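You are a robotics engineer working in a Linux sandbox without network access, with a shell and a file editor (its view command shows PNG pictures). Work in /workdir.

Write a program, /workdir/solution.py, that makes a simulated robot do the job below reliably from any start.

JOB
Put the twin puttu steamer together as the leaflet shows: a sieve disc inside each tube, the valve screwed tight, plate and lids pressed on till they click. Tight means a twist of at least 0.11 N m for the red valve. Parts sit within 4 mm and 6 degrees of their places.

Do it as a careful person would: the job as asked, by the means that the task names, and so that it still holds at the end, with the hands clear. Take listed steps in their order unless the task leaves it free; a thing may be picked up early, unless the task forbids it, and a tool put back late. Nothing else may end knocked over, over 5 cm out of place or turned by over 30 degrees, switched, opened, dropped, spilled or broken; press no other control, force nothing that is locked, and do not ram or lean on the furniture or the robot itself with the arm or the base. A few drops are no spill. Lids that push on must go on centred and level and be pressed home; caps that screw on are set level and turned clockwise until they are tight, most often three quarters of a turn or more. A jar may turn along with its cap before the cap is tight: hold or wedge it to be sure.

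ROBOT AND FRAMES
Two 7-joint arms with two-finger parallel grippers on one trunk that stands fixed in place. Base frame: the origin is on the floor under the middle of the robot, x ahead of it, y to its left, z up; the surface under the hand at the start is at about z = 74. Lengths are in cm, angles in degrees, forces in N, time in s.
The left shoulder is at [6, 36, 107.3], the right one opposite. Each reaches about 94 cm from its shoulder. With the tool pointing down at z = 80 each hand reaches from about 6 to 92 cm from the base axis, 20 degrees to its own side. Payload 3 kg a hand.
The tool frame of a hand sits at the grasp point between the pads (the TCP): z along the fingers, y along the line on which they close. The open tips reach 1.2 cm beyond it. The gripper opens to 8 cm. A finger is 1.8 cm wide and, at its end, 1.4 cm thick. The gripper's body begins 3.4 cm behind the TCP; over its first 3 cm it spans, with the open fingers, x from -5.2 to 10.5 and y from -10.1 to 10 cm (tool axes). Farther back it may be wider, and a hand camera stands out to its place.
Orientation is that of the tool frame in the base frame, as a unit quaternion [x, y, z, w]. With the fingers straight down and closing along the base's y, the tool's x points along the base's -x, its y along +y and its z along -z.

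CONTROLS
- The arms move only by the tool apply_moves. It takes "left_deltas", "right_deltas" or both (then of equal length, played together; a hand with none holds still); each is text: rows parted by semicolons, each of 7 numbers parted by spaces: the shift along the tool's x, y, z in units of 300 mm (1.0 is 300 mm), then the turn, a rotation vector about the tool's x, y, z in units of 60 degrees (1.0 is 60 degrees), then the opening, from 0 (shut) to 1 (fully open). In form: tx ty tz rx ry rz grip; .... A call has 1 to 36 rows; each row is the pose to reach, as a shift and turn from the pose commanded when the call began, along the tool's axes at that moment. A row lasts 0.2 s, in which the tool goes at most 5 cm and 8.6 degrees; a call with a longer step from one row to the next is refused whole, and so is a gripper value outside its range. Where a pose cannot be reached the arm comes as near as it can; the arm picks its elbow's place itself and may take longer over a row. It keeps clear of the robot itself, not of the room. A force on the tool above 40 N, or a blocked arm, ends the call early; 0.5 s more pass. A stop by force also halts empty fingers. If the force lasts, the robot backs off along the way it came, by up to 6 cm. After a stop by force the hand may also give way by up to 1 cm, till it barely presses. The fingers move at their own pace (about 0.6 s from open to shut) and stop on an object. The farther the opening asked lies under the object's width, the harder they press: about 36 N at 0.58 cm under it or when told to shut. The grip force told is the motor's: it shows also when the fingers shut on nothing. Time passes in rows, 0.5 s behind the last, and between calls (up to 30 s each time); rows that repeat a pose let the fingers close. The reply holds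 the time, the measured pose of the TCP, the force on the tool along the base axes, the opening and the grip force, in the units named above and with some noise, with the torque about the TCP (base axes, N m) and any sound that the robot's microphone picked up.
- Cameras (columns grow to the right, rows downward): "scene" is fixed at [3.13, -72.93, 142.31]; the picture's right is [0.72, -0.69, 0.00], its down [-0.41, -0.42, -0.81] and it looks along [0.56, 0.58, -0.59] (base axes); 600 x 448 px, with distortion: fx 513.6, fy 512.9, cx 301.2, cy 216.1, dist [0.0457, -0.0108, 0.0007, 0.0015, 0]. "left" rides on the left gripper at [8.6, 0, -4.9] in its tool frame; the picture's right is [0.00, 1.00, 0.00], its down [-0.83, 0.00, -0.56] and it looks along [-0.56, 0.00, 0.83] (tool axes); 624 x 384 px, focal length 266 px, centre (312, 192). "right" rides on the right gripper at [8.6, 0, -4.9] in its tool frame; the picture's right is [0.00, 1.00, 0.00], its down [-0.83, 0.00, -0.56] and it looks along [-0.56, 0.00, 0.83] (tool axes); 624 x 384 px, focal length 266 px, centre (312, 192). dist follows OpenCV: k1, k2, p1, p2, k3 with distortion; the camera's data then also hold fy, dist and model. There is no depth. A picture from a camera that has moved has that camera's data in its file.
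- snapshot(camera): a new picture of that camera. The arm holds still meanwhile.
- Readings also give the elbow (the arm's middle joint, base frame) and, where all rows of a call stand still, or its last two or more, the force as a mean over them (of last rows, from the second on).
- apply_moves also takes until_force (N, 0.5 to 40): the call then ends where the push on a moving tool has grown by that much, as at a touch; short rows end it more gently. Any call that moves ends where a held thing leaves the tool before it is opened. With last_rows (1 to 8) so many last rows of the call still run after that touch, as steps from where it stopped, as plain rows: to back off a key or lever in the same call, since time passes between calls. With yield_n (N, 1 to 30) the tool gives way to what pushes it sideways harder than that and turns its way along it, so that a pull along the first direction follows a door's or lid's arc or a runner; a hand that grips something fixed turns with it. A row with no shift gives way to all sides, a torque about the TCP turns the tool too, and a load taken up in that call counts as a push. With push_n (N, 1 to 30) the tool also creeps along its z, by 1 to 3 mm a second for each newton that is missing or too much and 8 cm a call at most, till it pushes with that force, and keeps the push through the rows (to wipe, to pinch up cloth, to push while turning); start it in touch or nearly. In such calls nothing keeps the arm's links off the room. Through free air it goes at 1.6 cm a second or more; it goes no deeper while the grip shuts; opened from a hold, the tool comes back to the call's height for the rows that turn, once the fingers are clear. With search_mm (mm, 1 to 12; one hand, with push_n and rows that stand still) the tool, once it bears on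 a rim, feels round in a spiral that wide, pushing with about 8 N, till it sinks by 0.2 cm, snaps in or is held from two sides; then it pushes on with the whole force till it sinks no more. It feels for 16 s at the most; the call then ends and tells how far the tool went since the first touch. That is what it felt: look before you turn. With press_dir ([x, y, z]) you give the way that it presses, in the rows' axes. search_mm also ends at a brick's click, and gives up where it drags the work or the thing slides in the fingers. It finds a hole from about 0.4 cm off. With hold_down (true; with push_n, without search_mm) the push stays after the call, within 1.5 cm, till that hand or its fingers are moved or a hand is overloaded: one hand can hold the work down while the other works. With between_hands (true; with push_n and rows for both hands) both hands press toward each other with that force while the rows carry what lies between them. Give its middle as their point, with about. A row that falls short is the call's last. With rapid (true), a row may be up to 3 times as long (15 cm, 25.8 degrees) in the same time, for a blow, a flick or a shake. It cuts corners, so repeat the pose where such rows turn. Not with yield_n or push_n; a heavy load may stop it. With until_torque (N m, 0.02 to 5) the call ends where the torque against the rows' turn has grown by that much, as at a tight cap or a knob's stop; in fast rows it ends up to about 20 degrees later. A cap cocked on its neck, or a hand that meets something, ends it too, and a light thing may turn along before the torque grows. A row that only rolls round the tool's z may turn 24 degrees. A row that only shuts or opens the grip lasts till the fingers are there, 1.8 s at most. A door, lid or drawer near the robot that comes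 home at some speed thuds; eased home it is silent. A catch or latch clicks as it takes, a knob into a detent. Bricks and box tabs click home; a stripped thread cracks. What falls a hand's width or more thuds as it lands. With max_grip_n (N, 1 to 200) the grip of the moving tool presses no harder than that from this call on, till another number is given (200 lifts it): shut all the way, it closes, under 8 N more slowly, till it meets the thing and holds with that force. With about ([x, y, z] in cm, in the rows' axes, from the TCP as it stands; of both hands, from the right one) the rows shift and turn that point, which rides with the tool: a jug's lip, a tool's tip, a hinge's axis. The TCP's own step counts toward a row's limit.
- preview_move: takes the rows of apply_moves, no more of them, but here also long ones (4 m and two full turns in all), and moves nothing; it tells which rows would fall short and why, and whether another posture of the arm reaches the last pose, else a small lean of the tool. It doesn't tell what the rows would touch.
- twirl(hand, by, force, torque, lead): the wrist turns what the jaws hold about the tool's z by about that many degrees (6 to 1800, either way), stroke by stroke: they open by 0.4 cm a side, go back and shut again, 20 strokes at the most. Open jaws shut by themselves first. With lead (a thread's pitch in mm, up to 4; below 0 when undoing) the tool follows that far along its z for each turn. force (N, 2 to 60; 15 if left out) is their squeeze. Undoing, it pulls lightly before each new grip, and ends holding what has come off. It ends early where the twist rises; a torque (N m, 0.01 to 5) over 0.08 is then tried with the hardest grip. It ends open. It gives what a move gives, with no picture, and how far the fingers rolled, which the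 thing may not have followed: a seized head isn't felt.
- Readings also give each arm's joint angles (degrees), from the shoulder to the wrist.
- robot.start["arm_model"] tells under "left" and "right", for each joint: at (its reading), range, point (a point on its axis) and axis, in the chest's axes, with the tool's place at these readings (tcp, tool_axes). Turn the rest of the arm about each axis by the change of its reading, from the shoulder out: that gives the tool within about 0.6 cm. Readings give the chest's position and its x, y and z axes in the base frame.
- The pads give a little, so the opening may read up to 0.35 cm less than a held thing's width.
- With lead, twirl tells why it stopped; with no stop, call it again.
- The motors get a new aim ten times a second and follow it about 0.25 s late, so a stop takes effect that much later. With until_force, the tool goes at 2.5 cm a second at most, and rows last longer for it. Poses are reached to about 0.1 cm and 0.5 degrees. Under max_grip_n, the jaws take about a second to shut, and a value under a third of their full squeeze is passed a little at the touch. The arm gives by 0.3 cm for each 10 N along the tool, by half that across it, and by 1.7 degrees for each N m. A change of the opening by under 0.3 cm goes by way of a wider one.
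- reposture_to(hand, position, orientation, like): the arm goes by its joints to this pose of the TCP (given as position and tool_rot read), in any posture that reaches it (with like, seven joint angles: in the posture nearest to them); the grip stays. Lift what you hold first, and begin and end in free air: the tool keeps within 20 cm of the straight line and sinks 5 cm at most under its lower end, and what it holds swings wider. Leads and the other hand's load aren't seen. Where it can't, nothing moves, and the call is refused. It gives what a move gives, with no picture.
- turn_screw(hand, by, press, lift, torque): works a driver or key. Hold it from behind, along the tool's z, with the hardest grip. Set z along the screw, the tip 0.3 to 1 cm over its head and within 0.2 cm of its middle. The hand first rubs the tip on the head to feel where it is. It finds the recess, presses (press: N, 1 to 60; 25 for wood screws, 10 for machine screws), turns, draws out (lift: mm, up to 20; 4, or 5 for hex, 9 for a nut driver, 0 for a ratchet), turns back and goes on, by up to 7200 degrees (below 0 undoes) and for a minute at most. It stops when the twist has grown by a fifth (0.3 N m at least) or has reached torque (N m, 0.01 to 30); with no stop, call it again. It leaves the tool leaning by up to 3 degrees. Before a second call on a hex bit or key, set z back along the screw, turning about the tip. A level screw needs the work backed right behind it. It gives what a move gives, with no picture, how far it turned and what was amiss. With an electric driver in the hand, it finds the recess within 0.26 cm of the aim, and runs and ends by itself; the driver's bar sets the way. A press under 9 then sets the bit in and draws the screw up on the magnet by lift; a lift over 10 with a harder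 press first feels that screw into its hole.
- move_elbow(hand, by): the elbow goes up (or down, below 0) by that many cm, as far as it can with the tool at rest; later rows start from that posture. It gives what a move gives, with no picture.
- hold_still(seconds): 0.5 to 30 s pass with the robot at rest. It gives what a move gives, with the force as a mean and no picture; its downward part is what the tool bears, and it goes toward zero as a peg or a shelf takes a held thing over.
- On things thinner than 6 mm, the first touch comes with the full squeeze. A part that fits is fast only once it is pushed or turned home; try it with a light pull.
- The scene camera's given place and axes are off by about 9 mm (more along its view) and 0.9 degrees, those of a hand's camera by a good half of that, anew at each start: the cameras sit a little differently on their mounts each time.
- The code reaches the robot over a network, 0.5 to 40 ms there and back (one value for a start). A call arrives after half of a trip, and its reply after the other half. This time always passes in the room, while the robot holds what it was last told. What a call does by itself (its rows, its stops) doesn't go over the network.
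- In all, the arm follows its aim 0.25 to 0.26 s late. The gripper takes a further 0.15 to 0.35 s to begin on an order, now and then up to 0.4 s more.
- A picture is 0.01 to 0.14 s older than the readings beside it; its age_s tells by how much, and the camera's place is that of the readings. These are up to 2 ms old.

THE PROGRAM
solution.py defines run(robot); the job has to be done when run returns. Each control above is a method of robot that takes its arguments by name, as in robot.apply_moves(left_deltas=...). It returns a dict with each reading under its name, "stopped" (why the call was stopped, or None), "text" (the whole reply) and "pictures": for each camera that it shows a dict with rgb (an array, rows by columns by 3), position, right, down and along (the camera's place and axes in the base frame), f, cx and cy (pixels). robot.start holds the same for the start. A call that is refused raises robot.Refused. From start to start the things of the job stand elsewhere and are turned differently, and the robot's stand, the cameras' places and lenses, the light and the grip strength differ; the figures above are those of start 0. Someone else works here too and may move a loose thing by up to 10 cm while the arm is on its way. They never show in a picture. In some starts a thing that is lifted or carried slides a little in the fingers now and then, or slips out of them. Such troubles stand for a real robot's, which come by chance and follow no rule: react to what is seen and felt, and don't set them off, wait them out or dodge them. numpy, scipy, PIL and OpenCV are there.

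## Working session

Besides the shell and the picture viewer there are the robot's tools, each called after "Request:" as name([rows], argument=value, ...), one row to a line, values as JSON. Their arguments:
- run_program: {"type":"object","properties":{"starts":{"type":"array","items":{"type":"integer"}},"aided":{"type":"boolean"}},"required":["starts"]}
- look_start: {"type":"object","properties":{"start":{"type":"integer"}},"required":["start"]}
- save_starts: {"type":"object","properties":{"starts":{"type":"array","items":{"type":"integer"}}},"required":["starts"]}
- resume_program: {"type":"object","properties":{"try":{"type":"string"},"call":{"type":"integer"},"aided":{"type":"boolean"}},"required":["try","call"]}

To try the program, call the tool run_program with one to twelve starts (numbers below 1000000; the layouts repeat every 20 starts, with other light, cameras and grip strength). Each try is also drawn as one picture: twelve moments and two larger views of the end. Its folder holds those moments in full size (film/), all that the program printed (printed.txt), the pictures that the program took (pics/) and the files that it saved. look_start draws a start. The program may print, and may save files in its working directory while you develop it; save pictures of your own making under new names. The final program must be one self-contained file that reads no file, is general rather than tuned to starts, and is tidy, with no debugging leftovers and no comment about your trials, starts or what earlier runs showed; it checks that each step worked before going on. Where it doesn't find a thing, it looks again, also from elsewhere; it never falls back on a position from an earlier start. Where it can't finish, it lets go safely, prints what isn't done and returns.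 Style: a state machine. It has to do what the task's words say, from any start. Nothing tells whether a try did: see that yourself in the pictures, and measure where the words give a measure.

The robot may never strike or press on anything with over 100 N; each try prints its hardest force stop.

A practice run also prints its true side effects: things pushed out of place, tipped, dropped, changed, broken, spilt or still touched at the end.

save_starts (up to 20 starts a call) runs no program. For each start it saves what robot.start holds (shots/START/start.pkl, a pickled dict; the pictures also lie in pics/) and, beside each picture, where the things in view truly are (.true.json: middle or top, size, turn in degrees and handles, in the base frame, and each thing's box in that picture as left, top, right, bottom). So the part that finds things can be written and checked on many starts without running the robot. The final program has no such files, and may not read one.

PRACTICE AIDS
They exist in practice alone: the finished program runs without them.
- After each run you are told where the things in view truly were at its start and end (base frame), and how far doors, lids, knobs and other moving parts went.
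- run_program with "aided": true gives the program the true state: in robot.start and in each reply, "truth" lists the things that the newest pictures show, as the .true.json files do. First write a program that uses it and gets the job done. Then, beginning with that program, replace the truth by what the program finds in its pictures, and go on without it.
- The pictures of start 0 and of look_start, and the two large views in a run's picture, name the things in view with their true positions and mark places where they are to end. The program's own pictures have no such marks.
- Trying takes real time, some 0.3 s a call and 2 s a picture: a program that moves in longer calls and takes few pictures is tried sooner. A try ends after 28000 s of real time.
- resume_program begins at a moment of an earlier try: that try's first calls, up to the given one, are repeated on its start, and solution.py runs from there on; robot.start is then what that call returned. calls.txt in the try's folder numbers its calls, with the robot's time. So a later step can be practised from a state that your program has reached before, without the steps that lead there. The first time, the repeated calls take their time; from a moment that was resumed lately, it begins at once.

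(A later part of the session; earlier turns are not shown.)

```bash
cd /workdir; cat src/b_world.py src/c_motion.py
```

```text
# ------------------------------------------------------------------ the steamer's parts

TABLE = 74.0
SOCKETS = ((3.825, 0.0), (-3.825, 0.0))
NIPPLE = (0.0, -5.8)
HANDLE = namedtuple('Handle', 'middle half_width height')(11.0, 2.4, 6.1)

Solid = namedtuple('Solid', 'radius low high bore at', defaults=(-1.0, (0.0, 0.0)))

# A way for a part to lie after a fall: how it leans, the height on its axis where it is then held,
# by how much it is turned to set it on its way up, and the openings for that (as in Kind).
Fall = namedtuple('Fall', 'lean grip turn width opening')


@dataclass(frozen=True)
class Kind:
    """What the leaflet's parts measure, and how each is held and seated."""
    name: str
    count: int
    solids: tuple
    holds: tuple = ()        # (x, y, z, yaw) of the grasp point in the part's frame
    width: tuple = (0, 0)    # the opening reads between these when the part is held
    opening: float = 8.0     # to reach round the part
    release: float = 8.0     # to let go of it in its seat
    seat: float = 0.0        # its foot when it is home, over the pot's foot
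    entry: float = 0.0       # its foot over the seat where it may first touch
    slack: float = 0.5       # it has gone in if it stops no higher than this over the seat
    presses: tuple = ()      # the forces that are tried till it clicks
    falls: tuple = ()
    round: bool = True

    @property
    def radius(self):
        return max(solid.radius + math.hypot(*solid.at) for solid in self.solids)

    @property
    def height(self):
        return max((solid.high for solid in self.solids), default=0.0)


POT = Kind('pot', 1, (Solid(9.0, 1.0, 7.0, 8.0), Solid(8.2, 7.0, 9.5, 7.5),
                      *(Solid(2.9, 5.4, 6.4, at=(x, 0.0)) for x in (-9.9, 9.9))), round=False)
GASKET = Kind('gasket', 1, (Solid(8.2, 1.2, 1.45, 7.0), Solid(7.2, 0.0, 1.45, 7.0)),
              holds=((0, 7.58, 1.6, 0), (0, -7.58, 1.6, 0)), width=(0.8, 1.5),
              opening=3.6, release=2.8, seat=8.3, entry=1.2, slack=1.15)
PLATE = Kind('plate', 1, (Solid(8.2, 1.2, 1.5), Solid(6.9, 0.0, 1.2), Solid(0.35, 1.5, 2.7, at=NIPPLE),
                          *(Solid(3.05, 1.5, 3.6, 2.95, at) for at in SOCKETS)),
             holds=tuple((x, y, 3.0, yaw + skew) for x, y in SOCKETS for yaw in (0, 180) for skew in (0, -20, 20)),
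             width=(5.7, 6.3), seat=8.6, entry=1.2, slack=0.7, presses=(25.0, 33.0), round=False)
VALVE = Kind('valve', 1, (Solid(1.25, 0.65, 2.6), Solid(0.8, 0.0, 0.65)),
             holds=((0, 0, 1.9, 0),), width=(2.1, 2.75), opening=5.5, release=3.6,
             seat=10.5, entry=1.0, slack=0.6,
             falls=(Fall(90, 1.7, 90, (2.1, 2.8), 5.5), Fall(180, 1.2, 90, (2.1, 2.8), 5.5)))
SIEVE = Kind('sieve', 2, (Solid(2.2, 0.0, 0.35), Solid(0.8, 0.35, 3.5)),
             holds=((0, 0, 3.1, 0),), width=(1.2, 1.7), opening=5.0, release=2.2, seat=10.1, entry=2.1,
             falls=(Fall(114, 2.5, 85, (1.2, 1.8), 5.0),))
TUBE = Kind('tube', 2, (Solid(2.55, 0.0, 13.5, 2.45), Solid(2.7, 6.1, 10.55, 2.45)),
            holds=((0, 0, 11.8, 0),), width=(4.9, 5.65), release=7.0, seat=10.1, entry=3.6,
            falls=(Fall(90, 11.8, 90, (4.7, 5.65), 8.0), Fall(180, 1.7, 90, (4.7, 5.65), 8.0)))
LID = Kind('lid', 2, (Solid(2.85, 0.0, 1.15), Solid(1.0, 1.85, 3.0)),
           holds=((0, 0, 2.7, 0),), width=(1.7, 2.15), opening=5.5, release=4.0,
           seat=22.7, entry=0.9, slack=0.45, presses=(6.0, 8.0),
           falls=(Fall(134, 0.55, 95, (5.2, 6.0), 8.0), Fall(180, 0.55, 46, (5.2, 6.0), 8.0)))
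LEAFLET = Kind('leaflet', 1, (), round=False)
ORDER = (GASKET, PLATE, VALVE, SIEVE, TUBE, LID)


class Part:
    def __init__(self, kind, frame):
        self.kind = kind
        self.pose = frame
        self.slot = None       # its place in the steamer once it is fitted
        self.perched = False   # whether it rests on some other thing

    @property
    def middle(self):
        return carry(self.pose, self.kind.height / 2 * UP)

    @property
    def fall(self):
        """The way it lies, or None if it is the right way up."""
        return next((fall for fall in self.kind.falls if abs(fall.lean - tilt(self.pose)) < 23), None)

    def outline(self):
        """Points round the part, in its own frame."""
        turns = np.radians(np.arange(0, 360, 30))
        return np.array([(solid.at[0] + solid.radius * math.cos(turn), solid.at[1] + solid.radius * math.sin(turn), z)
                         for solid in self.kind.solids for z in (solid.low, solid.high) for turn in turns])

    def columns(self):
        """Upright cylinders (x, y, radius, top) that cover the part."""
        slant = math.sin(math.radians(tilt(self.pose)))
        found = []
        for solid in self.kind.solids:
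            steps = 2 + int(slant * (solid.high - solid.low) / 2)
            axis = carry(self.pose, [(*solid.at, z) for z in np.linspace(solid.high, solid.low, steps)])
            for x, y, z in axis[:1] if tilt(self.pose) < 6 else axis:
                found.append((x, y, solid.radius, z + solid.radius * slant))
        return found


def resting(kind, lean=0.0, yaw=0.0, at=(0, 0, TABLE)):
    """The pose of a part that leans like this on a surface, with its middle over a point of it."""
    part = Part(kind, pose(lean=lean))
    lowest = carry(part.pose, part.outline())[:, 2].min()
    return pose(at, yaw) @ shifted(part.pose, (-part.middle[0], 0, -lowest))


class Leaflet(Part):
    """The standing card: its pose is the middle of its front edge, x pointing into it."""
    HALF_WIDTH, HEIGHT, SLOPE = 21.0, 26.5, math.radians(30)

    def __init__(self, frame):
        super().__init__(LEAFLET, frame)

    def distance(self, points):
        x, y, z = carry(inverse(self.pose), points).T
        face = z * math.sin(self.SLOPE) - x * math.cos(self.SLOPE)
        return np.maximum.reduce([face, -x, np.abs(y) - self.HALF_WIDTH, z - self.HEIGHT])


class Obstacles:
    """Things as columns standing on the table, so that going straight up is always safe."""

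    def __init__(self, parts, leaflet=None):
        self.columns = np.array([column for part in parts for column in part.columns()], float).reshape(-1, 4)
        self.leaflet = leaflet

    def distance(self, points):
        x, y, radius, top = self.columns.T
        side = np.hypot(points[:, :1] - x, points[:, 1:2] - y) - radius
        above = points[:, 2:] - top
        both = np.where((side > 0) & (above > 0), np.hypot(side, above), np.maximum(side, above))
        nearest = both.min(axis=1, initial=99.0)
        return np.minimum(nearest, self.leaflet.distance(points)) if self.leaflet else nearest


class World:
    """Where everything was last seen."""

    def __init__(self):
        self.pot = None
        self.leaflet = None
        self.parts = []

    def things(self, without=()):
        return [part for part in [self.pot] + self.parts if part and part not in without]

    def obstacles(self, without=()):
        return Obstacles(self.things(without), self.leaflet)

    def loose(self, kind=None):
        return [part for part in self.parts if part.slot is None and kind in (None, part.kind)]

    def missing(self, kind):
        return kind.count - sum(part.kind is kind for part in self.parts)

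    def fitted(self, kind, slot=None):
        return next((part for part in self.steamer() if part.kind is kind and slot in (None, part.slot)), None)

    def steamer(self):
        return self.things(self.loose())

    def open_slots(self, kind):
        """Where a part of this kind is still wanted; the plate's two ways round are its slots."""
        if kind is PLATE:
            return [] if self.fitted(PLATE) else [0, 1]
        return [slot for slot in range(kind.count) if not self.fitted(kind, slot)]

    def next_kind(self):
        return next((kind for kind in ORDER if self.open_slots(kind)), None)

    def sits(self, part, slot):
        """Whether a part is in this seat, level and right down."""
        seat, points = self.seat(part.kind, slot), part.outline()
        rise = (carry(part.pose, points) - carry(seat, points))[:, 2].max()
        angle = tilt(part.pose) if part.kind.round else gap(part.pose, seat)[1]
        return apart(part.pose, seat) < 0.45 and rise < 0.5 and angle < 5

    def seat(self, kind, slot):
        """The pose that a part has when it is home."""
        if kind in (GASKET, PLATE):
            return self.pot.pose @ pose((0, 0, kind.seat), 180 * slot)
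        if kind is LID:
            return self.fitted(TUBE, slot).pose @ pose((0, 0, LID.seat - TUBE.seat))
        at = NIPPLE if kind is VALVE else SOCKETS[slot]
        return self.fitted(PLATE).pose @ pose((*at, kind.seat - PLATE.seat))


# ------------------------------------------------------------------ the robot

FULL_OPENING = 8.0
TIP = 1.2
CAMERA_MOUNT = np.array([8.6, 0.0, -4.9])
CAMERA_ALONG = np.array([-0.562, 0.0, 0.827])


def box_points(low, high, spacing):
    """Points on the faces of a box."""
    axes = [np.linspace(a, b, 1 + math.ceil((b - a) / spacing)) for a, b in zip(low, high)]
    grid = np.array(list(itertools.product(*axes)))
    return grid[(np.isclose(grid, low) | np.isclose(grid, high)).any(axis=1)]


HAND = np.vstack([box_points((-2.2, -10.2, -11.5), (2.2, 10.2, -3.4), 2.0),     # body
                  box_points((-5.2, -1.8, -9.2), (-2.2, 1.8, -5.2), 2.0),       # box on its back
                  box_points((6.8, -1.9, -9.6), (11.2, 1.9, -4.9), 2.0),        # camera
                  box_points((2.2, -0.6, -11.0), (6.8, 0.6, -8.0), 2.5),        # camera's stalk
                  box_points((-4.2, -4.2, -30.0), (4.2, 4.2, -11.5), 4.2)])     # wrist
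LINK_RADIUS = 6.5
PARKING = np.array([42.0, 46.0, TABLE + 32])     # of the left hand


def finger_boxes(opening):
    """Lowest and highest corners of the boxes that make up both fingers, in the tool's frame."""
    boxes = []
    for inner, outer, back, front in ((0.0, 1.4, -0.9, TIP), (0.5, 2.0, -2.0, -0.9), (1.0, 2.6, -3.4, -2.0)):
        near, far = opening / 2 + inner, opening / 2 + outer
        boxes += [((-0.9, near, back), (0.9, far, front)), ((-0.9, -far, back), (0.9, -near, front))]
    return boxes


def finger_points(opening):
    return np.array([corner for box in finger_boxes(opening) for corner in itertools.product(*zip(*box))])


class Mishap(Exception):
    """Something did not go as planned."""


class OutOfReach(Mishap):
    """The arm has come only near a pose."""


class Link:
    """The calls to the robot, with its latest readings."""

    def __init__(self, robot):
        self.robot = robot
        self.readings = dict(robot.start)
        self.clicks = 0      # how many latches have been heard to take, less those heard to let go
        self.last_arm = None

    def call(self, name, **arguments):
        try:
            reply = getattr(self.robot, name)(**arguments)
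        except self.robot.Refused as refusal:
            raise Mishap(f'{name} was refused: {refusal}') from refusal
        self.readings.update(reply)
        heard = str(reply.get('heard'))
        self.clicks += heard.count('snap') - heard.count('pop')
        return reply


Posture = namedtuple('Posture', 'strain links')


class Arm:
    UPPER_ARM, FOREARM, HUB, OFFSET, CRANK = 32.66, 39.28, 20.7, 8.8, math.radians(12.1)
    ROW_SHIFT, ROW_TURN, ROWS = 30.0, 60.0, 36

    def __init__(self, link, name):
        self.link, self.name = link, name
        self.side = 1 if name == 'left' else -1
        model = link.readings['arm_model'][name]
        self.shoulder = np.array(link.readings['chest position']) + model['point'][0]
        self.twist_range = sorted(self.side * limit for limit in model['range'][6])
        self.parking = pose(PARKING * (1, self.side, 1)) @ DOWN
        self.rest = list(self.joints)
        self.opening = FULL_OPENING
        self.load = None     # the held part
        self.hold = None     # its pose in the tool's frame
        self.span = None     # its width between the fingers
        self.aim = self.pose
        self.shunned = []    # aims that came to nothing

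    def reading(self, what):
        return self.link.readings[f'{self.name}_{what}']

    @property
    def pose(self):
        frame = pose(self.reading('position'))
        frame[:3, :3] = Rotation.from_quat(self.reading('tool_rot')).as_matrix()
        return frame

    @property
    def joints(self):
        return self.reading('joint angles')

    @property
    def width(self):
        return self.reading('gripper_width')

    def held(self):
        """The held part where it is now."""
        return Part(self.load.kind, self.pose @ self.hold)

    def bearing(self, frame):
        x, y = frame[:2, 3] - self.shoulder[:2]
        return math.degrees(math.atan2(y, x))

    def heading(self, frame):
        """Yaw, lean and roll of a tool pose, with the yaw in the turn that the wrist allows."""
        yaw, lean, roll = angles(frame @ DOWN)
        return np.array([wrap(yaw, self.bearing(frame) + np.mean(self.twist_range)), lean, roll])

    def posture(self, frame):
        """The easiest way for the arm to stand at a tool pose: the elbow up, the wrist off its limits."""
        low, high = self.twist_range
        twist = np.tile(np.arange(low + 12, high - 12, 1.0), 2)
        back = -frame[:3, 2]
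        across = np.outer(np.cos(np.radians(twist)), frame[:3, 0]) + np.outer(np.sin(np.radians(twist)), frame[:3, 1])
        wrist = frame[:3, 3] + self.HUB * back + self.OFFSET * across
        reach = np.linalg.norm(self.shoulder - wrist, axis=1)
        inward = (self.shoulder - wrist) / reach[:, None]
        corner = np.arccos(np.clip((self.FOREARM ** 2 + reach ** 2 - self.UPPER_ARM ** 2)
                                   / (2 * self.FOREARM * reach), -1, 1))
        along, sideways = inward @ back, (inward * across).sum(axis=1)
        ratio = np.cos(corner + self.CRANK) / np.hypot(along, sideways)
        bend = np.arctan2(sideways, along) + np.repeat([1, -1], len(twist) // 2) * np.arccos(np.clip(ratio, -1, 1))
        forearm = np.outer(np.cos(bend), back) + np.sin(bend)[:, None] * across
        bulge = unit(forearm - (forearm * inward).sum(axis=1)[:, None] * inward)
        swivel = np.degrees(np.arccos(np.clip(bulge[:, 2] / np.sqrt(1 - inward[:, 2] ** 2), -1, 1)))
        roll = np.degrees(np.arccos(np.clip((np.cross(bulge, inward) * np.cross(back, across)).sum(axis=1), -1, 1)))
        bend = wrap(np.degrees(bend), 73)
        strain = (swivel / 12 + (roll / 70) ** 2 + np.abs(twist) / 120
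                  + np.maximum(0, 40 - np.minimum(twist - low, high - twist)) / 15
                  + np.maximum(0, reach - 66) / 2 + np.maximum(0, 28 - reach) / 2)
        strain[(np.abs(ratio) > 1) | (reach > 70.8) | (reach < 23.5) | (bend < -22) | (bend > 168)
               | (roll > 140) | (swivel > 50)] = math.inf
        best = np.argmin(strain if strain.min() < math.inf else reach)
        elbow = wrist[best] + self.FOREARM * (math.cos(corner[best]) * inward[best] + math.sin(corner[best]) * bulge[best])
        return Posture(strain[best], np.linspace(wrist[best], elbow, 6))

    def rows(self, start, frames):
        rows = []
        for frame in frames:
            step = inverse(start) @ frame
            row = [*step[:3, 3] / self.ROW_SHIFT, *turn_vector(step) / self.ROW_TURN, self.opening / FULL_OPENING]
            rows.append(' '.join(f'{value:.5f}' for value in row))
        return {f'{self.name}_deltas': '; '.join(rows)}

    def play(self, frames, rest=1, **options):
        """Go through poses, one to a row.  Returns why the robot stopped early, or None."""
        start, frames = self.pose, list(frames) + [frames[-1]] * rest
        self.link.last_arm, self.aim = self, frames[-1]
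        while frames:
            count = 1
            while count < min(len(frames), self.ROWS) and gap(start, frames[count])[1] < 172:
                count += 1
            stopped = self.link.call('apply_moves', **self.rows(start, frames[:count]), **options)['stopped']
            if self.load and self.width < self.span - 0.7:
                lost, self.load = self.load, None
                raise Mishap(f'the {lost.kind.name} slipped out of the fingers')
            if stopped:
                return stopped
            start, frames = frames[count - 1], frames[count:]
        return None

    def line(self, start, goal, speed, turn=8.0):
        """Poses from one to another that gather and lose speed gently."""
        first, last = self.heading(start), self.heading(goal)
        need = max(np.linalg.norm(goal[:3, 3] - start[:3, 3]) / speed, np.linalg.norm(last - first) / turn)
        count = math.ceil(need) + 2 if need > 0.4 else 1
        steps = np.array([min(k + 1, count - k, 3) for k in range(count)])
        return [pose(start[:3, 3] + share * (goal[:3, 3] - start[:3, 3]), *(first + share * (last - first))) @ DOWN
                for share in steps.cumsum() / steps.sum()]

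    def glide(self, goal, speed=2.0):
        self.follow(self.line(self.pose, goal, speed))

    def follow(self, frames):
        """Go through free air to the last of these poses."""
        stopped = self.play(frames)
        distance, angle = gap(self.pose, frames[-1])
        if stopped:
            raise Mishap(f'the {self.name} hand was {stopped}')
        if distance > 2.0 or angle > 5.0:
            raise OutOfReach(f'the {self.name} hand did not reach its goal')

    def settle(self, goal):
        """Work off what is left of a move."""
        for _ in range(2):
            distance, angle = gap(self.pose, goal)
            if distance > 0.06 or angle > 0.25:
                self.glide(goal, 1.0)

    def lower(self, goal, force, step):
        """Go down over a pose and to it, until something pushes back.  Returns whether it did."""
        depth = self.pose[2, 3] - goal[2, 3]
        heights = np.linspace(depth, 0, 1 + max(1, math.ceil(depth / step)))[1:]
        return bool(self.play([raised(goal, height) for height in heights], until_force=force))

    def descend(self, goal, force=4.0):
        """Come down to a pose beside or round a thing, feeling for anything in the way."""
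        self.glide(raised(goal, 2.8))
        if not self.lower(goal, force, 0.4):
            self.settle(goal)
        elif self.pose[2, 3] > goal[2, 3] + 0.4:
            raise Mishap(f'the {self.name} fingers met something on their way down')

    def press(self, force):
        """Press on what the tool bears on, up to this force in all."""
        self.lower(raised(self.pose, -1.4), max(force - self.reading('contact_force')[2], 2.0), 0.05)

    def take(self, part):
        self.load, self.hold, self.span = part, inverse(self.pose) @ part.pose, self.width

    def grip(self, opening):
        self.opening = opening
        self.play([self.pose], rest=2)

    def room(self, frame, obstacles, opening=None):
        """Least distance of the hand and forearm, and of the fingers, from the things about."""
        hand = carry(frame, HAND)
        fingers = carry(frame, finger_points(self.opening if opening is None else opening))
        links = self.posture(frame).links
        return (min(obstacles.distance(hand).min(), hand[:, 2].min() - TABLE,
                    obstacles.distance(links).min() - LINK_RADIUS, links[:, 2].min() - TABLE - LINK_RADIUS),
                obstacles.distance(fingers).min())

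    def clear_height(self, frame, obstacles):
        """The least height at which the hand and its load clear everything, at this place and turn."""
        low, high = TABLE, TABLE + 42
        while high - low > 0.5:
            trial = raised(frame, (low + high) / 2 - frame[2, 3])
            room = min(self.room(trial, obstacles))
            if self.load:
                load = carry(trial @ self.hold, self.load.outline())
                room = min(room, obstacles.distance(load).min() + 0.7, load[:, 2].min() - TABLE + 0.7)
            low, high = (low, trial[2, 3]) if room > 2.5 else (trial[2, 3], high)
        return high

    def travel(self, goal, obstacles):
        """Go over the things in the way: an empty hand at one height, a load slowly and as low as it can."""
        start = self.pose
        speed, ramp = (1.6, 2.0) if self.load else (4.6, 0.0)
        way = [start] + self.line(start, raised(goal, start[2, 3] - goal[2, 3]), speed)
        needs = np.array([self.clear_height(frame, obstacles) for frame in way])
        needs[[0, -1]] = np.maximum(needs[[0, -1]], (start[2, 3], goal[2, 3]))
        rows = np.arange(len(way))
        heights = (needs - ramp * np.maximum(0, np.abs(rows[:, None] - rows) - 2)).max(axis=1)
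        way = [raised(frame, height - frame[2, 3]) for frame, height in zip(way, heights)]
        self.follow(self.line(start, way[0], speed) + way[1:] + self.line(way[-1], goal, speed))
```

```bash
cd /workdir; cat src/d_plan.py src/e_edges.py
```

```text
# ------------------------------------------------------------------ planning

LEANS = (0, 12, -12, 24, -24, 36, -36)
SPINS = range(0, 360, 15)
LOOK_HEIGHT = 9.0

# pick is the part's pose, turned about its axis to suit the grasp (the tool's pose in that frame).  place is
# where it is to go: in the frame of its seat in that slot or, without a slot, in the base frame.
Transfer = namedtuple('Transfer', 'cost arm part pick grasp slot place')
Target = namedtuple('Target', 'slot places cost', defaults=(0.0,))
Tightening = namedtuple('Tightening', 'cost turner holder wedge')


def crowds(arm, frame, links):
    """Whether the hand or the forearm would come near the other arm where that is parked."""
    for points, least in ((carry(frame, HAND), 14.5), (links, 12 + LINK_RADIUS)):
        beyond = (points[:, :2] * (1, -arm.side) - PARKING[:2]) * (1, -1)
        if np.hypot(*np.maximum(beyond, 0).T).min() < least:
            return True
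    return False


def strain(arm, frame, above=0.0):
    """What a tool pose costs the arm, if it must also get this far above it; infinite beyond its limits."""
    posture = arm.posture(frame)
    if posture.strain == math.inf or crowds(arm, frame, posture.links):
        return math.inf
    failures = sum(apart(frame, aim) < 5 and gap(frame, aim)[1] < 20 for aim in arm.shunned)
    return max(posture.strain, arm.posture(raised(frame, above)).strain) + 1.5 * failures


def pose_cost(arm, frame, opening, obstacles, own, above):
    """Strain plus the risk of touching; own holds what the fingers, but not the hand, may come near."""
    cost = strain(arm, frame, above)
    if cost == math.inf:
        return cost
    hand, fingers = arm.room(frame, obstacles, opening)
    if hand < 1.0 or fingers < 0.4 or own.distance(carry(frame, HAND)).min() < 0.4:
        return math.inf
    return cost + max(0, 3.5 - hand) + max(0, 1.5 - fingers)


def cheapest(arm, frames, grasp, opening, obstacles, own, above):
    """The least cost of holding a part in one of these poses, and that pose's number."""
    return min((pose_cost(arm, frame @ grasp, opening, obstacles, own, above), k) for k, frame in enumerate(frames))


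def grasps(part):
    """Tool poses in the part's frame, each with what it costs."""
    if part.fall:
        rest = resting(part.kind, part.fall.lean)
        for yaw, lean in itertools.product((0, 180), (0, *range(-35, 76, 10))):
            tool = pose(carry(rest, part.fall.grip * UP), yaw, lean) @ DOWN
            lowest = carry(tool, finger_points(0))[:, 2].min()
            yield inverse(rest) @ raised(tool, max(0, TABLE + 0.2 - lowest)), abs(lean) / 30
        return
    for lift, (x, y, z, yaw), lean in itertools.product((0, 0.4)[:1 + part.perched], part.kind.holds, LEANS):
        angle = math.radians(lean)
        corner = TIP * (math.cos(angle) - 1) + 0.9 * abs(math.sin(angle))
        grasp = pose((x, y, z + corner + lift), yaw, lean) @ DOWN
        hides_seat = x * grasp[0, 0] < 0
        yield grasp, abs(lean) / 8 + abs(wrap(2 * yaw)) / 80 + 1.5 * hides_seat + 3 * lift


def beneath(world, kind, slot):
    """The fitted parts that the fingers come near by design when this part is seated."""
    shared = [part for part in world.steamer() if part.kind in (POT, GASKET, PLATE)]
    return shared + [part for part in world.steamer() if part.slot == slot and part.kind in (SIEVE, TUBE)
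                     and kind is not VALVE]


def seat_target(kind, slot, cost=0.0):
    return Target(slot, [pose(yaw=spin) for spin in (SPINS if kind.round else (0,))], cost)


def table_target(kind, spot, lean=0.0):
    return Target(None, [resting(kind, lean, spin, spot) for spin in SPINS])


def placing(world, arm, part, grasp, target, without=()):
    """The least cost of having a part at a target with this grasp, and the place for that."""
    if target.slot is None:
        base, near, opening = np.eye(4), [], (part.fall or part.kind).opening
    else:
        base, near, opening = world.seat(part.kind, target.slot), beneath(world, part.kind, target.slot), part.kind.release
    frames = [base @ place for place in target.places]
    own = Obstacles(near + ([] if part.fall else [Part(part.kind, frames[0])]))
    cost, k = cheapest(arm, frames, grasp, opening, world.obstacles([part, *near, *without]), own, 8.0)
    return cost + target.cost, target.places[k]


def plan_transfer(world, arms, part, targets, without=()):
    """The cheapest way to take a part to one of the targets."""
    best = None
    around, own = world.obstacles([part, *without]), Obstacles([] if part.fall else [part])
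    spins = SPINS if part.kind.round and not 45 < tilt(part.pose) < 160 else (0,)
    picks = [part.pose @ pose(yaw=spin) for spin in spins]
    for arm, (grasp, cost) in itertools.product(arms, grasps(part)):
        if best and cost >= best.cost:
            continue
        picking, k = cheapest(arm, picks, grasp, (part.fall or part.kind).opening, around, own, 14.0)
        for target in targets if picking < math.inf else ():
            more, place = placing(world, arm, part, grasp, target, without)
            if cost + picking + more < (best.cost if best else math.inf):
                best = Transfer(cost + picking + more, arm, part, picks[k], grasp, target.slot, place)
    return best


def vantage(point, distance, yaw, lean):
    """The tool pose from which the hand's camera looks at a point from this far."""
    frame = pose(point, yaw, lean) @ DOWN
    return frame @ pose(-CAMERA_MOUNT - distance * CAMERA_ALONG)


def wedges():
    """Tool poses in the pot's frame with the shut fingers beside a handle, where they stop it turning clockwise."""
    tips = np.array(list(itertools.product((-0.9, 0.9), (-1.4, 1.4), (-0.9, TIP))))
    for yaw, skew, lean in itertools.product((0, 180), range(-40, 41, 10), (-16, -22, -28, -35, -43, -52)):
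        frame = pose((-HANDLE.middle, 0, HANDLE.height), skew, lean) @ DOWN
        frame[1, 3] = HANDLE.half_width + 0.25 - carry(frame, tips)[:, 1].min()
        yield pose(yaw=yaw) @ frame, abs(skew) / 40


def plan_tightening(world, arms, plate, without=()):
    """Which hand turns the valve, and where the other one wedges a handle of the pot."""
    best = None
    around = world.obstacles([*world.steamer(), *without])
    steamer = Obstacles(world.steamer() + [Part(PLATE, plate)])
    valve = plate @ pose((*NIPPLE, VALVE.seat - PLATE.seat))
    for turner, holder in itertools.permutations(arms):
        turning = pose(carry(valve, VALVE.holds[0][:3]), turner.bearing(valve)) @ DOWN
        sweep = np.vstack([carry(turning @ pose(yaw=yaw), HAND) for yaw in range(0, 360, 20)])
        effort = strain(turner, turning, 10.0)
        if effort == math.inf or around.distance(sweep).min() < 1.0:
            continue
        turner_links = turner.posture(turning).links

        def off_sweep(points):
            side = np.hypot(*(points[:, :2] - valve[:2, 3]).T) - np.hypot(*HAND[:, :2].T).max()
            return np.maximum(side, sweep[:, 2].min() - points[:, 2]).min()
        for wedge, cost in wedges():
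            frame = world.pot.pose @ wedge
            hand, links = carry(frame, HAND), holder.posture(frame).links
            room = min(off_sweep(hand), off_sweep(links) - LINK_RADIUS,
                       nearest(links, turner_links) - 2 * LINK_RADIUS, nearest(turner_links, hand) - LINK_RADIUS)
            if room > 1.5:
                cost += effort + pose_cost(holder, frame, 0.0, around, steamer, 12.0) + max(0, 5 - room)
                if cost < (best.cost if best else math.inf):
                    best = Tightening(cost, turner, holder, wedge)
    return best


def nearest(points, others):
    return np.linalg.norm(points[:, None] - others[None], axis=2).min()


def free_spots(world, part):
    """Points on the table with room for a part, the roomiest and nearest first."""
    grid = np.array([(x, y, TABLE) for x in np.arange(40, 73, 4.0) for y in np.arange(-44, 45, 4.0)])
    room = world.obstacles([part]).distance(grid) - max(part.kind.radius, part.kind.height / 2 if part.fall else 0)
    merit = np.minimum(room, 12) - 0.08 * np.linalg.norm(grid - part.middle, axis=1)
    spots = []
    for index in np.argsort(-merit):
        if room[index] > 3 and all(np.linalg.norm(grid[index] - spot) > 9 for spot in spots):
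            spots.append(grid[index])
    return spots


# ------------------------------------------------------------------ edges in pictures

# An edge's colour says how its inner side differs from its outer one, as weights for the
# differences of log brightness, log red/green and log green/blue.
COLOURS = {'grey': (0, -6.5, 0), 'pale': (1.5, -6.5, 0), 'dark': (-2.5, 0, 0), 'red': (0, 3.0, -1.5),
           'orange': (0, 3.0, 1.5), 'brass': (0, 0, 3.5), 'any': (0, 0, 0), 'line': (0, 0, 0)}

# A ring is the corner between a flat face (looking up, 1, or down, -1) and a round wall (an
# inner wall has a negative radius).  It shows with its face, with its wall, or as an outline.
Ring = namedtuple('Ring', 'radius z face shows colour at', defaults=((0.0, 0.0),))
Flanks = namedtuple('Flanks', 'radius low high colour at', defaults=((0.0, 0.0),))
Straight = namedtuple('Straight', 'start end inward colour')


def outline(radius, low, high, colour, at=(0.0, 0.0)):
    return [Ring(radius, high, 1, 'outline', colour, at), Ring(radius, low, -1, 'outline', colour, at),
            Flanks(radius, low, high, colour, at)]


def handle_edges(side):
    return [Straight((side * 12.15, -1.7, 6.44), (side * 12.15, 1.7, 6.44), (-side, 0, 0), 'grey')] + [
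        Straight((side * 9.4, y, 6.4), (side * 11.6, y, 6.4), (0, -y, 0), 'grey') for y in (-2.37, 2.37)]


EDGES = {
    POT: [Ring(8.21, 9.55, 1, 'face', 'grey'), Ring(-7.56, 9.39, 1, 'wall', 'any'),
          *handle_edges(1), *handle_edges(-1)],
    GASKET: [Ring(8.22, 1.44, 1, 'face', 'orange'), Ring(-7.02, 1.43, 1, 'outline', 'orange'),
             Ring(-6.96, 0.02, -1, 'outline', 'orange')],
    PLATE: [Ring(8.21, 1.47, 1, 'face', 'grey'), *outline(0.35, 1.55, 2.65, 'brass', NIPPLE),
            *(Ring(3.0, 3.61, 1, 'face', 'line', at) for at in SOCKETS),
            *(Flanks(0.42, 1.5, 2.4, 'brass', at) for at in SOCKETS)],
    VALVE: [Ring(1.2, 2.56, 1, 'outline', 'red'), Ring(1.2, 2.62, 1, 'wall', 'any'),
            Ring(1.27, 0.67, -1, 'outline', 'red'), Flanks(1.29, 0.7, 2.5, 'red')],
    SIEVE: [Ring(2.2, 0.31, 1, 'face', 'pale'), Ring(2.2, 0.0, -1, 'wall', 'any'),
            Ring(0.79, 3.46, 1, 'face', 'pale'), Flanks(0.8, 0.5, 3.4, 'any')],
    TUBE: [Ring(2.52, 13.51, 1, 'face', 'line'), Ring(2.61, 10.56, 1, 'wall', 'dark'),
           Ring(2.7, 6.13, -1, 'wall', 'dark'), Flanks(2.72, 6.2, 10.4, 'dark')],
    LID: [Ring(2.83, 1.08, 1, 'face', 'grey'), *outline(1.0, 1.86, 2.93, 'dark')],
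    LEAFLET: [Straight((0, -20, 0), (0, 20, 0), (1, 0, 1.7), 'grey'),
              *(Straight((0, y, 0), (9.2, y, 16), (0, -y, 0), 'grey') for y in (-21, 21))],
}

Samples = namedtuple('Samples', 'points normals weights line plain')


class Camera:
    """A hand's camera: where it is said to sit on the tool, and how far off that is."""

    def __init__(self, picture, tool):
        self.mount = inverse(tool) @ self.stated(picture)
        self.error = np.eye(4)

    @staticmethod
    def stated(picture):
        frame = pose(picture['position'])
        frame[:3, :3] = Rotation.from_matrix(np.column_stack([picture[k] for k in ('right', 'down', 'along')])).as_matrix()
        return frame


class View:
    """One picture of a hand's camera."""

    def __init__(self, picture, camera, opening):
        self.camera, self.opening = camera, opening
        self.stated = camera.stated(picture)
        self.tool = self.stated @ inverse(camera.mount)
        self.focal, self.centre = picture['f'], np.array([picture['cx'], picture['cy']]) - 0.5
        self.size = np.array(picture['rgb'].shape[1::-1])
        self.rgb = picture['rgb'].astype(np.float32)
        self.blurred = {}

    @property
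    def pose(self):
        return self.stated @ self.camera.error

    def distance(self, part):
        return np.linalg.norm(self.pose[:3, 3] - carry(part.pose, part.kind.height * UP))

    def image(self, blur):
        """Planes: the root of red, green and blue, then log brightness, log red/green and log green/blue."""
        if blur not in self.blurred:
            rgb = cv2.GaussianBlur(self.rgb, (0, 0), blur) + 6
            red, green, blue = np.log(rgb).transpose(2, 0, 1)
            self.blurred[blur] = np.sqrt(rgb), np.dstack([np.log(rgb.mean(axis=2)), red - green, green - blue])
        return self.blurred[blur]

    def pixels(self, points):
        local = carry(inverse(self.pose), points)
        return local[..., :2] / np.maximum(local[..., 2:], 0.1) * self.focal + self.centre

    def inside(self, pixels, margin=3):
        return ((pixels > margin) & (pixels < self.size - 1 - margin)).all(axis=-1)

    def behind_fingers(self, points):
        frame = inverse(self.tool)
        start, eye = carry(frame, points)[..., None, :], carry(frame, self.pose[:3, 3])
        low, high = (np.array(corners) for corners in zip(*finger_boxes(self.opening)))
        ray = eye - start + 1e-9
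        one, other = (low - 0.12 - start) / ray, (high + 0.12 - start) / ray
        enter, leave = np.minimum(one, other).max(axis=-1), np.maximum(one, other).min(axis=-1)
        return (np.maximum(enter, 0) < np.minimum(leave, 1)).any(axis=-1)

    def hidden(self, points, part, margin):
        """Which points a part hides, taken to be larger by the margin."""
        frame = inverse(part.pose)
        local, eye = carry(frame, points), carry(frame, self.pose[:3, 3])
        ray = eye - local + 1e-9
        hidden = np.zeros(len(points), bool)
        for solid in part.kind.solids:
            ends = np.sort((np.array([[solid.low - margin], [solid.high + margin]]) - local[:, 2]) / ray[:, 2], axis=0)
            first, last = np.clip(ends, 0, 1)
            flat = local[:, :2] - solid.at
            nearest = np.clip(-(flat * ray[:, :2]).sum(axis=1) / (ray[:, :2] ** 2).sum(axis=1), first, last)
            radii = [np.hypot(*(flat + share[:, None] * ray[:, :2]).T) for share in (nearest, first, last)]
            hidden |= (first < last) & (radii[0] < solid.radius + margin) & (np.maximum(*radii[1:]) > solid.bore - margin)
        return hidden

    def trace(self, edge, eye, spacing):
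        """Points, tangents and inward directions along an edge, in its part's frame."""
        if isinstance(edge, Straight):
            start, end = np.array(edge.start, float), np.array(edge.end, float)
            points = np.linspace(start, end, 2 + int(np.linalg.norm(end - start) / spacing))
            return points, unit(end - start) + 0 * points, unit(np.array(edge.inward, float)) + 0 * points
        centre = np.array([*edge.at, 0.0])
        if isinstance(edge, Flanks):
            away = np.hypot(*(eye - centre)[:2])
            heights = np.linspace(edge.low, edge.high, 3 + int((edge.high - edge.low) / spacing))[1:-1]
            if away < edge.radius + 0.25 * abs(eye[2] - edge.high):
                heights = heights[:0]
            turn = math.atan2(*(eye - centre)[1::-1]) + np.repeat([-1, 1], len(heights)) * math.acos(min(edge.radius / away, 1))
            out = np.column_stack([np.cos(turn), np.sin(turn), 0 * turn])
            return centre + edge.radius * out + np.outer(np.tile(heights, 2), UP), UP + 0 * out, -out
        turn = np.linspace(0, 2 * math.pi, int(np.clip(6.3 * abs(edge.radius) / spacing, 12, 120)), endpoint=False)
        out = np.column_stack([np.cos(turn), np.sin(turn), 0 * turn])
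        points = centre + abs(edge.radius) * out + edge.z * UP
        wall, face = out * np.sign(edge.radius), edge.face * UP + 0 * out
        sees_wall, sees_face = (((eye - points) * normal).sum(axis=1) > 0 for normal in (wall, face))
        shown, inward = {'face': (sees_face, -wall), 'wall': (sees_wall, -face),
                         'outline': (sees_wall ^ sees_face, -wall - face)}[edge.shows]
        return points[shown], np.cross(UP, out)[shown], inward[shown]

    def samples(self, part, others=(), spacing=3.0):
        """The points on a part's edges that this picture should show, some pixels apart."""
        eye = carry(inverse(part.pose), self.pose[:3, 3])
        edges = EDGES[part.kind]
        traces = [self.trace(edge, eye, spacing * np.linalg.norm(eye) / self.focal) for edge in edges]
        points, tangents, inward = (np.vstack(column) for column in zip(*traces))
        colours = np.array([edge.colour for edge, trace in zip(edges, traces) for _ in trace[0]])
        here, ahead, within = (self.pixels(carry(part.pose, points + 0.02 * step)) for step in (0, tangents, inward))
        normals = unit((ahead - here)[:, ::-1] * (1, -1))
        normals *= np.sign(((within - here) * normals).sum(axis=1, keepdims=True))
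        points = carry(part.pose, points)
        keep = ~self.hidden(points, part, -0.08)
        for other in others:
            if other is not part and apart(other.pose, part.pose) < 22:
                keep &= ~self.hidden(points, other, 0.12)
        weights = np.array([COLOURS[colour] for colour in colours]).reshape(-1, 3)
        return Samples(points[keep], normals[keep], weights[keep], (colours == 'line')[keep],
                       ~weights.any(axis=1)[keep])

    def respond(self, pixels, samples, blur=0.6):
        """How much the picture looks like each sample's edge at these pixels (rows of them): 0 to 1."""
        roots, logs = self.image(blur)

        def at(image, offset):
            place = (pixels + offset * samples.normals).astype(np.float32)
            return cv2.remap(image, place, None, cv2.INTER_LINEAR, borderMode=cv2.BORDER_REPLICATE)
        reach = 0.5 + blur
        strength = np.linalg.norm(at(roots, reach) - at(roots, -reach), axis=-1)
        inner, outer = at(logs, 2 * reach), at(logs, -2 * reach)
        if samples.line.any():
            middle = at(roots, 0).mean(axis=-1)
            one, other = (middle - at(roots, side * 1.5 * reach).mean(axis=-1) for side in (1, -1))
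            strength = np.where(samples.line, np.maximum(0, one + other + np.minimum(one, other)), strength)
        match = np.clip(((inner - outer) * samples.weights).sum(axis=-1), 0, 1)
        return strength ** 2 / (strength ** 2 + 1.0), np.where(samples.plain, 0.8, 0.25 + 0.75 * match), strength


def scores(views, parts, shifts, others=(), coarse=0.0):
    """How well the parts' edges show in the views, for each shift of the parts: 0 to 1."""
    total, count = np.zeros(len(shifts)), np.zeros(len(shifts))
    for view, part in itertools.product(views, parts):
        least = 0.33 * coarse * view.focal / view.distance(part)
        blur = next((blur for blur in (0.6, 1.2, 2.2) if blur > least), 4.0)
        samples = view.samples(part, [*parts, *others], 2.5 + 2 * blur)
        points = samples.points + shifts[:, None]
        pixels = view.pixels(points)
        shown = view.inside(pixels) & ~view.behind_fingers(samples.points + shifts.mean(axis=0))
        if shown.any():
            clear, match, _ = view.respond(pixels, samples, blur)
            total += (clear * match * shown).sum(axis=1)
            count += shown.sum(axis=1)
    return total / (count + 6)


def grid(reach, step):
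    line = np.arange(-round(reach / step), round(reach / step) + 1) * step
    return np.array([(x, y, 0.0) for x in line for y in line if math.hypot(x, y) < reach + step / 2])


def matches(view, part, others, window):
    """The part's edge points, each with how far off along its normal the picture has it, and a weight."""
    samples = view.samples(part, others)
    pixels = view.pixels(samples.points)
    shown = view.inside(pixels) & ~view.behind_fingers(samples.points)
    if not shown.any():
        return np.zeros((0, 3)), np.zeros((0, 2)), np.zeros(0), np.zeros(0)
    offsets = np.arange(-round(2 * window) - 1, round(2 * window) + 2) / 2
    clear, match, strength = view.respond(pixels + offsets[:, None, None] * samples.normals, samples)
    peak = (strength[1:-1] >= strength[:-2]) & (strength[1:-1] > strength[2:])
    merit = peak * (clear * match * np.sqrt(strength) * np.exp(-0.5 * (offsets[:, None] / window) ** 2))[1:-1]
    best, column = merit.argmax(axis=0) + 1, np.arange(len(pixels))
    before, top, after = (strength[best + k, column] for k in (-1, 0, 1))
    offset = offsets[best] + 0.25 * np.clip((after - before) / np.maximum(2 * top - before - after, 1e-6), -1, 1)
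    weight = (clear * match)[best, column] * peak.any(axis=0)
    return samples.points[shown], samples.normals[shown], offset[shown], weight[shown]


def nudge(step):
    """The small motion with these three shifts and three turns (radians)."""
    frame = pose(step[:3])
    frame[:3, :3] = Rotation.from_rotvec(step[3:]).as_matrix()
    return frame


Body = namedtuple('Body', 'parts axes freedom')
SLIDES, TURNS, ANYHOW = (3, 3, 0, 0, 0, 0), (3, 3, 0, 0, 0, 20), (3, 3, 0.5, 8, 8, 20)


def fit(views, bodies, others=(), cameras=(), windows=(4, 3, 2, 1.5, 1.0)):
    """Move bodies (and correct cameras) till their edges lie on those in the views.

    A body is a group of parts that move as one.  Its freedom says how far it may be off along
    and about its axes.  Each window is how far, in pixels, an edge is looked for in one round.
    """
    spread = np.array([body.freedom for body in bodies] + [(0.5, 0.5, 0.5, 0.6, 0.6, 0.6)] * len(cameras), float)
    spread[:, 3:] = np.radians(spread[:, 3:])
    stiffness = 1 / np.maximum(spread.ravel(), 1e-7) ** 2
    moved = np.zeros(spread.shape)
    for k, camera in enumerate(cameras, len(bodies)):
        moved[k] = [*camera.error[:3, 3], *np.radians(turn_vector(camera.error))]
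    everything = [part for body in bodies for part in body.parts] + list(others)
    for window in windows:
        rows, offsets, weights = [], [], []
        for view, (k, body) in itertools.product(views, enumerate(bodies)):
            for part in body.parts:
                zoom = np.clip(25 / view.distance(part), 1.0, 2.5)
                points, normals, offset, weight = matches(view, part, everything, window * zoom)
                local = carry(inverse(view.pose), points)
                pull = np.column_stack([normals, -(normals * local[:, :2]).sum(axis=1) / local[:, 2]]) * view.focal / local[:, 2:]
                along = pull @ view.pose[:3, :3].T @ body.axes[:3, :3]
                row = np.zeros((len(points), *spread.shape))
                row[:, k] = np.hstack([along, np.cross(carry(inverse(body.axes), points), along)])
                if view.camera in cameras:
                    row[:, len(bodies) + cameras.index(view.camera)] = -np.hstack([pull, np.cross(local, pull)])
                rows.append(row.reshape(-1, spread.size) / zoom)
                offsets.append(offset / zoom)
                weights.append(weight)
        rows, offsets, weights = np.vstack(rows), np.hstack(offsets), np.hstack(weights)
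        step = np.zeros(spread.size)
        for tolerance in (window, 0.6 * window, 0.4 * window, 0.35 * window):
            trust = weights / (1 + ((offsets - rows @ step) / tolerance) ** 2)
            step = np.linalg.solve(rows.T @ (rows * trust[:, None]) + np.diag(stiffness),
                                   rows.T @ (trust * offsets) - stiffness * moved.ravel())
        moved += step.reshape(spread.shape)
        for body, part_step in zip(bodies, step.reshape(spread.shape)):
            for part in body.parts:
                part.pose = body.axes @ nudge(part_step) @ inverse(body.axes) @ part.pose
        for camera, camera_step in zip(cameras, step.reshape(spread.shape)[len(bodies):]):
            camera.error = camera.error @ nudge(camera_step)
```

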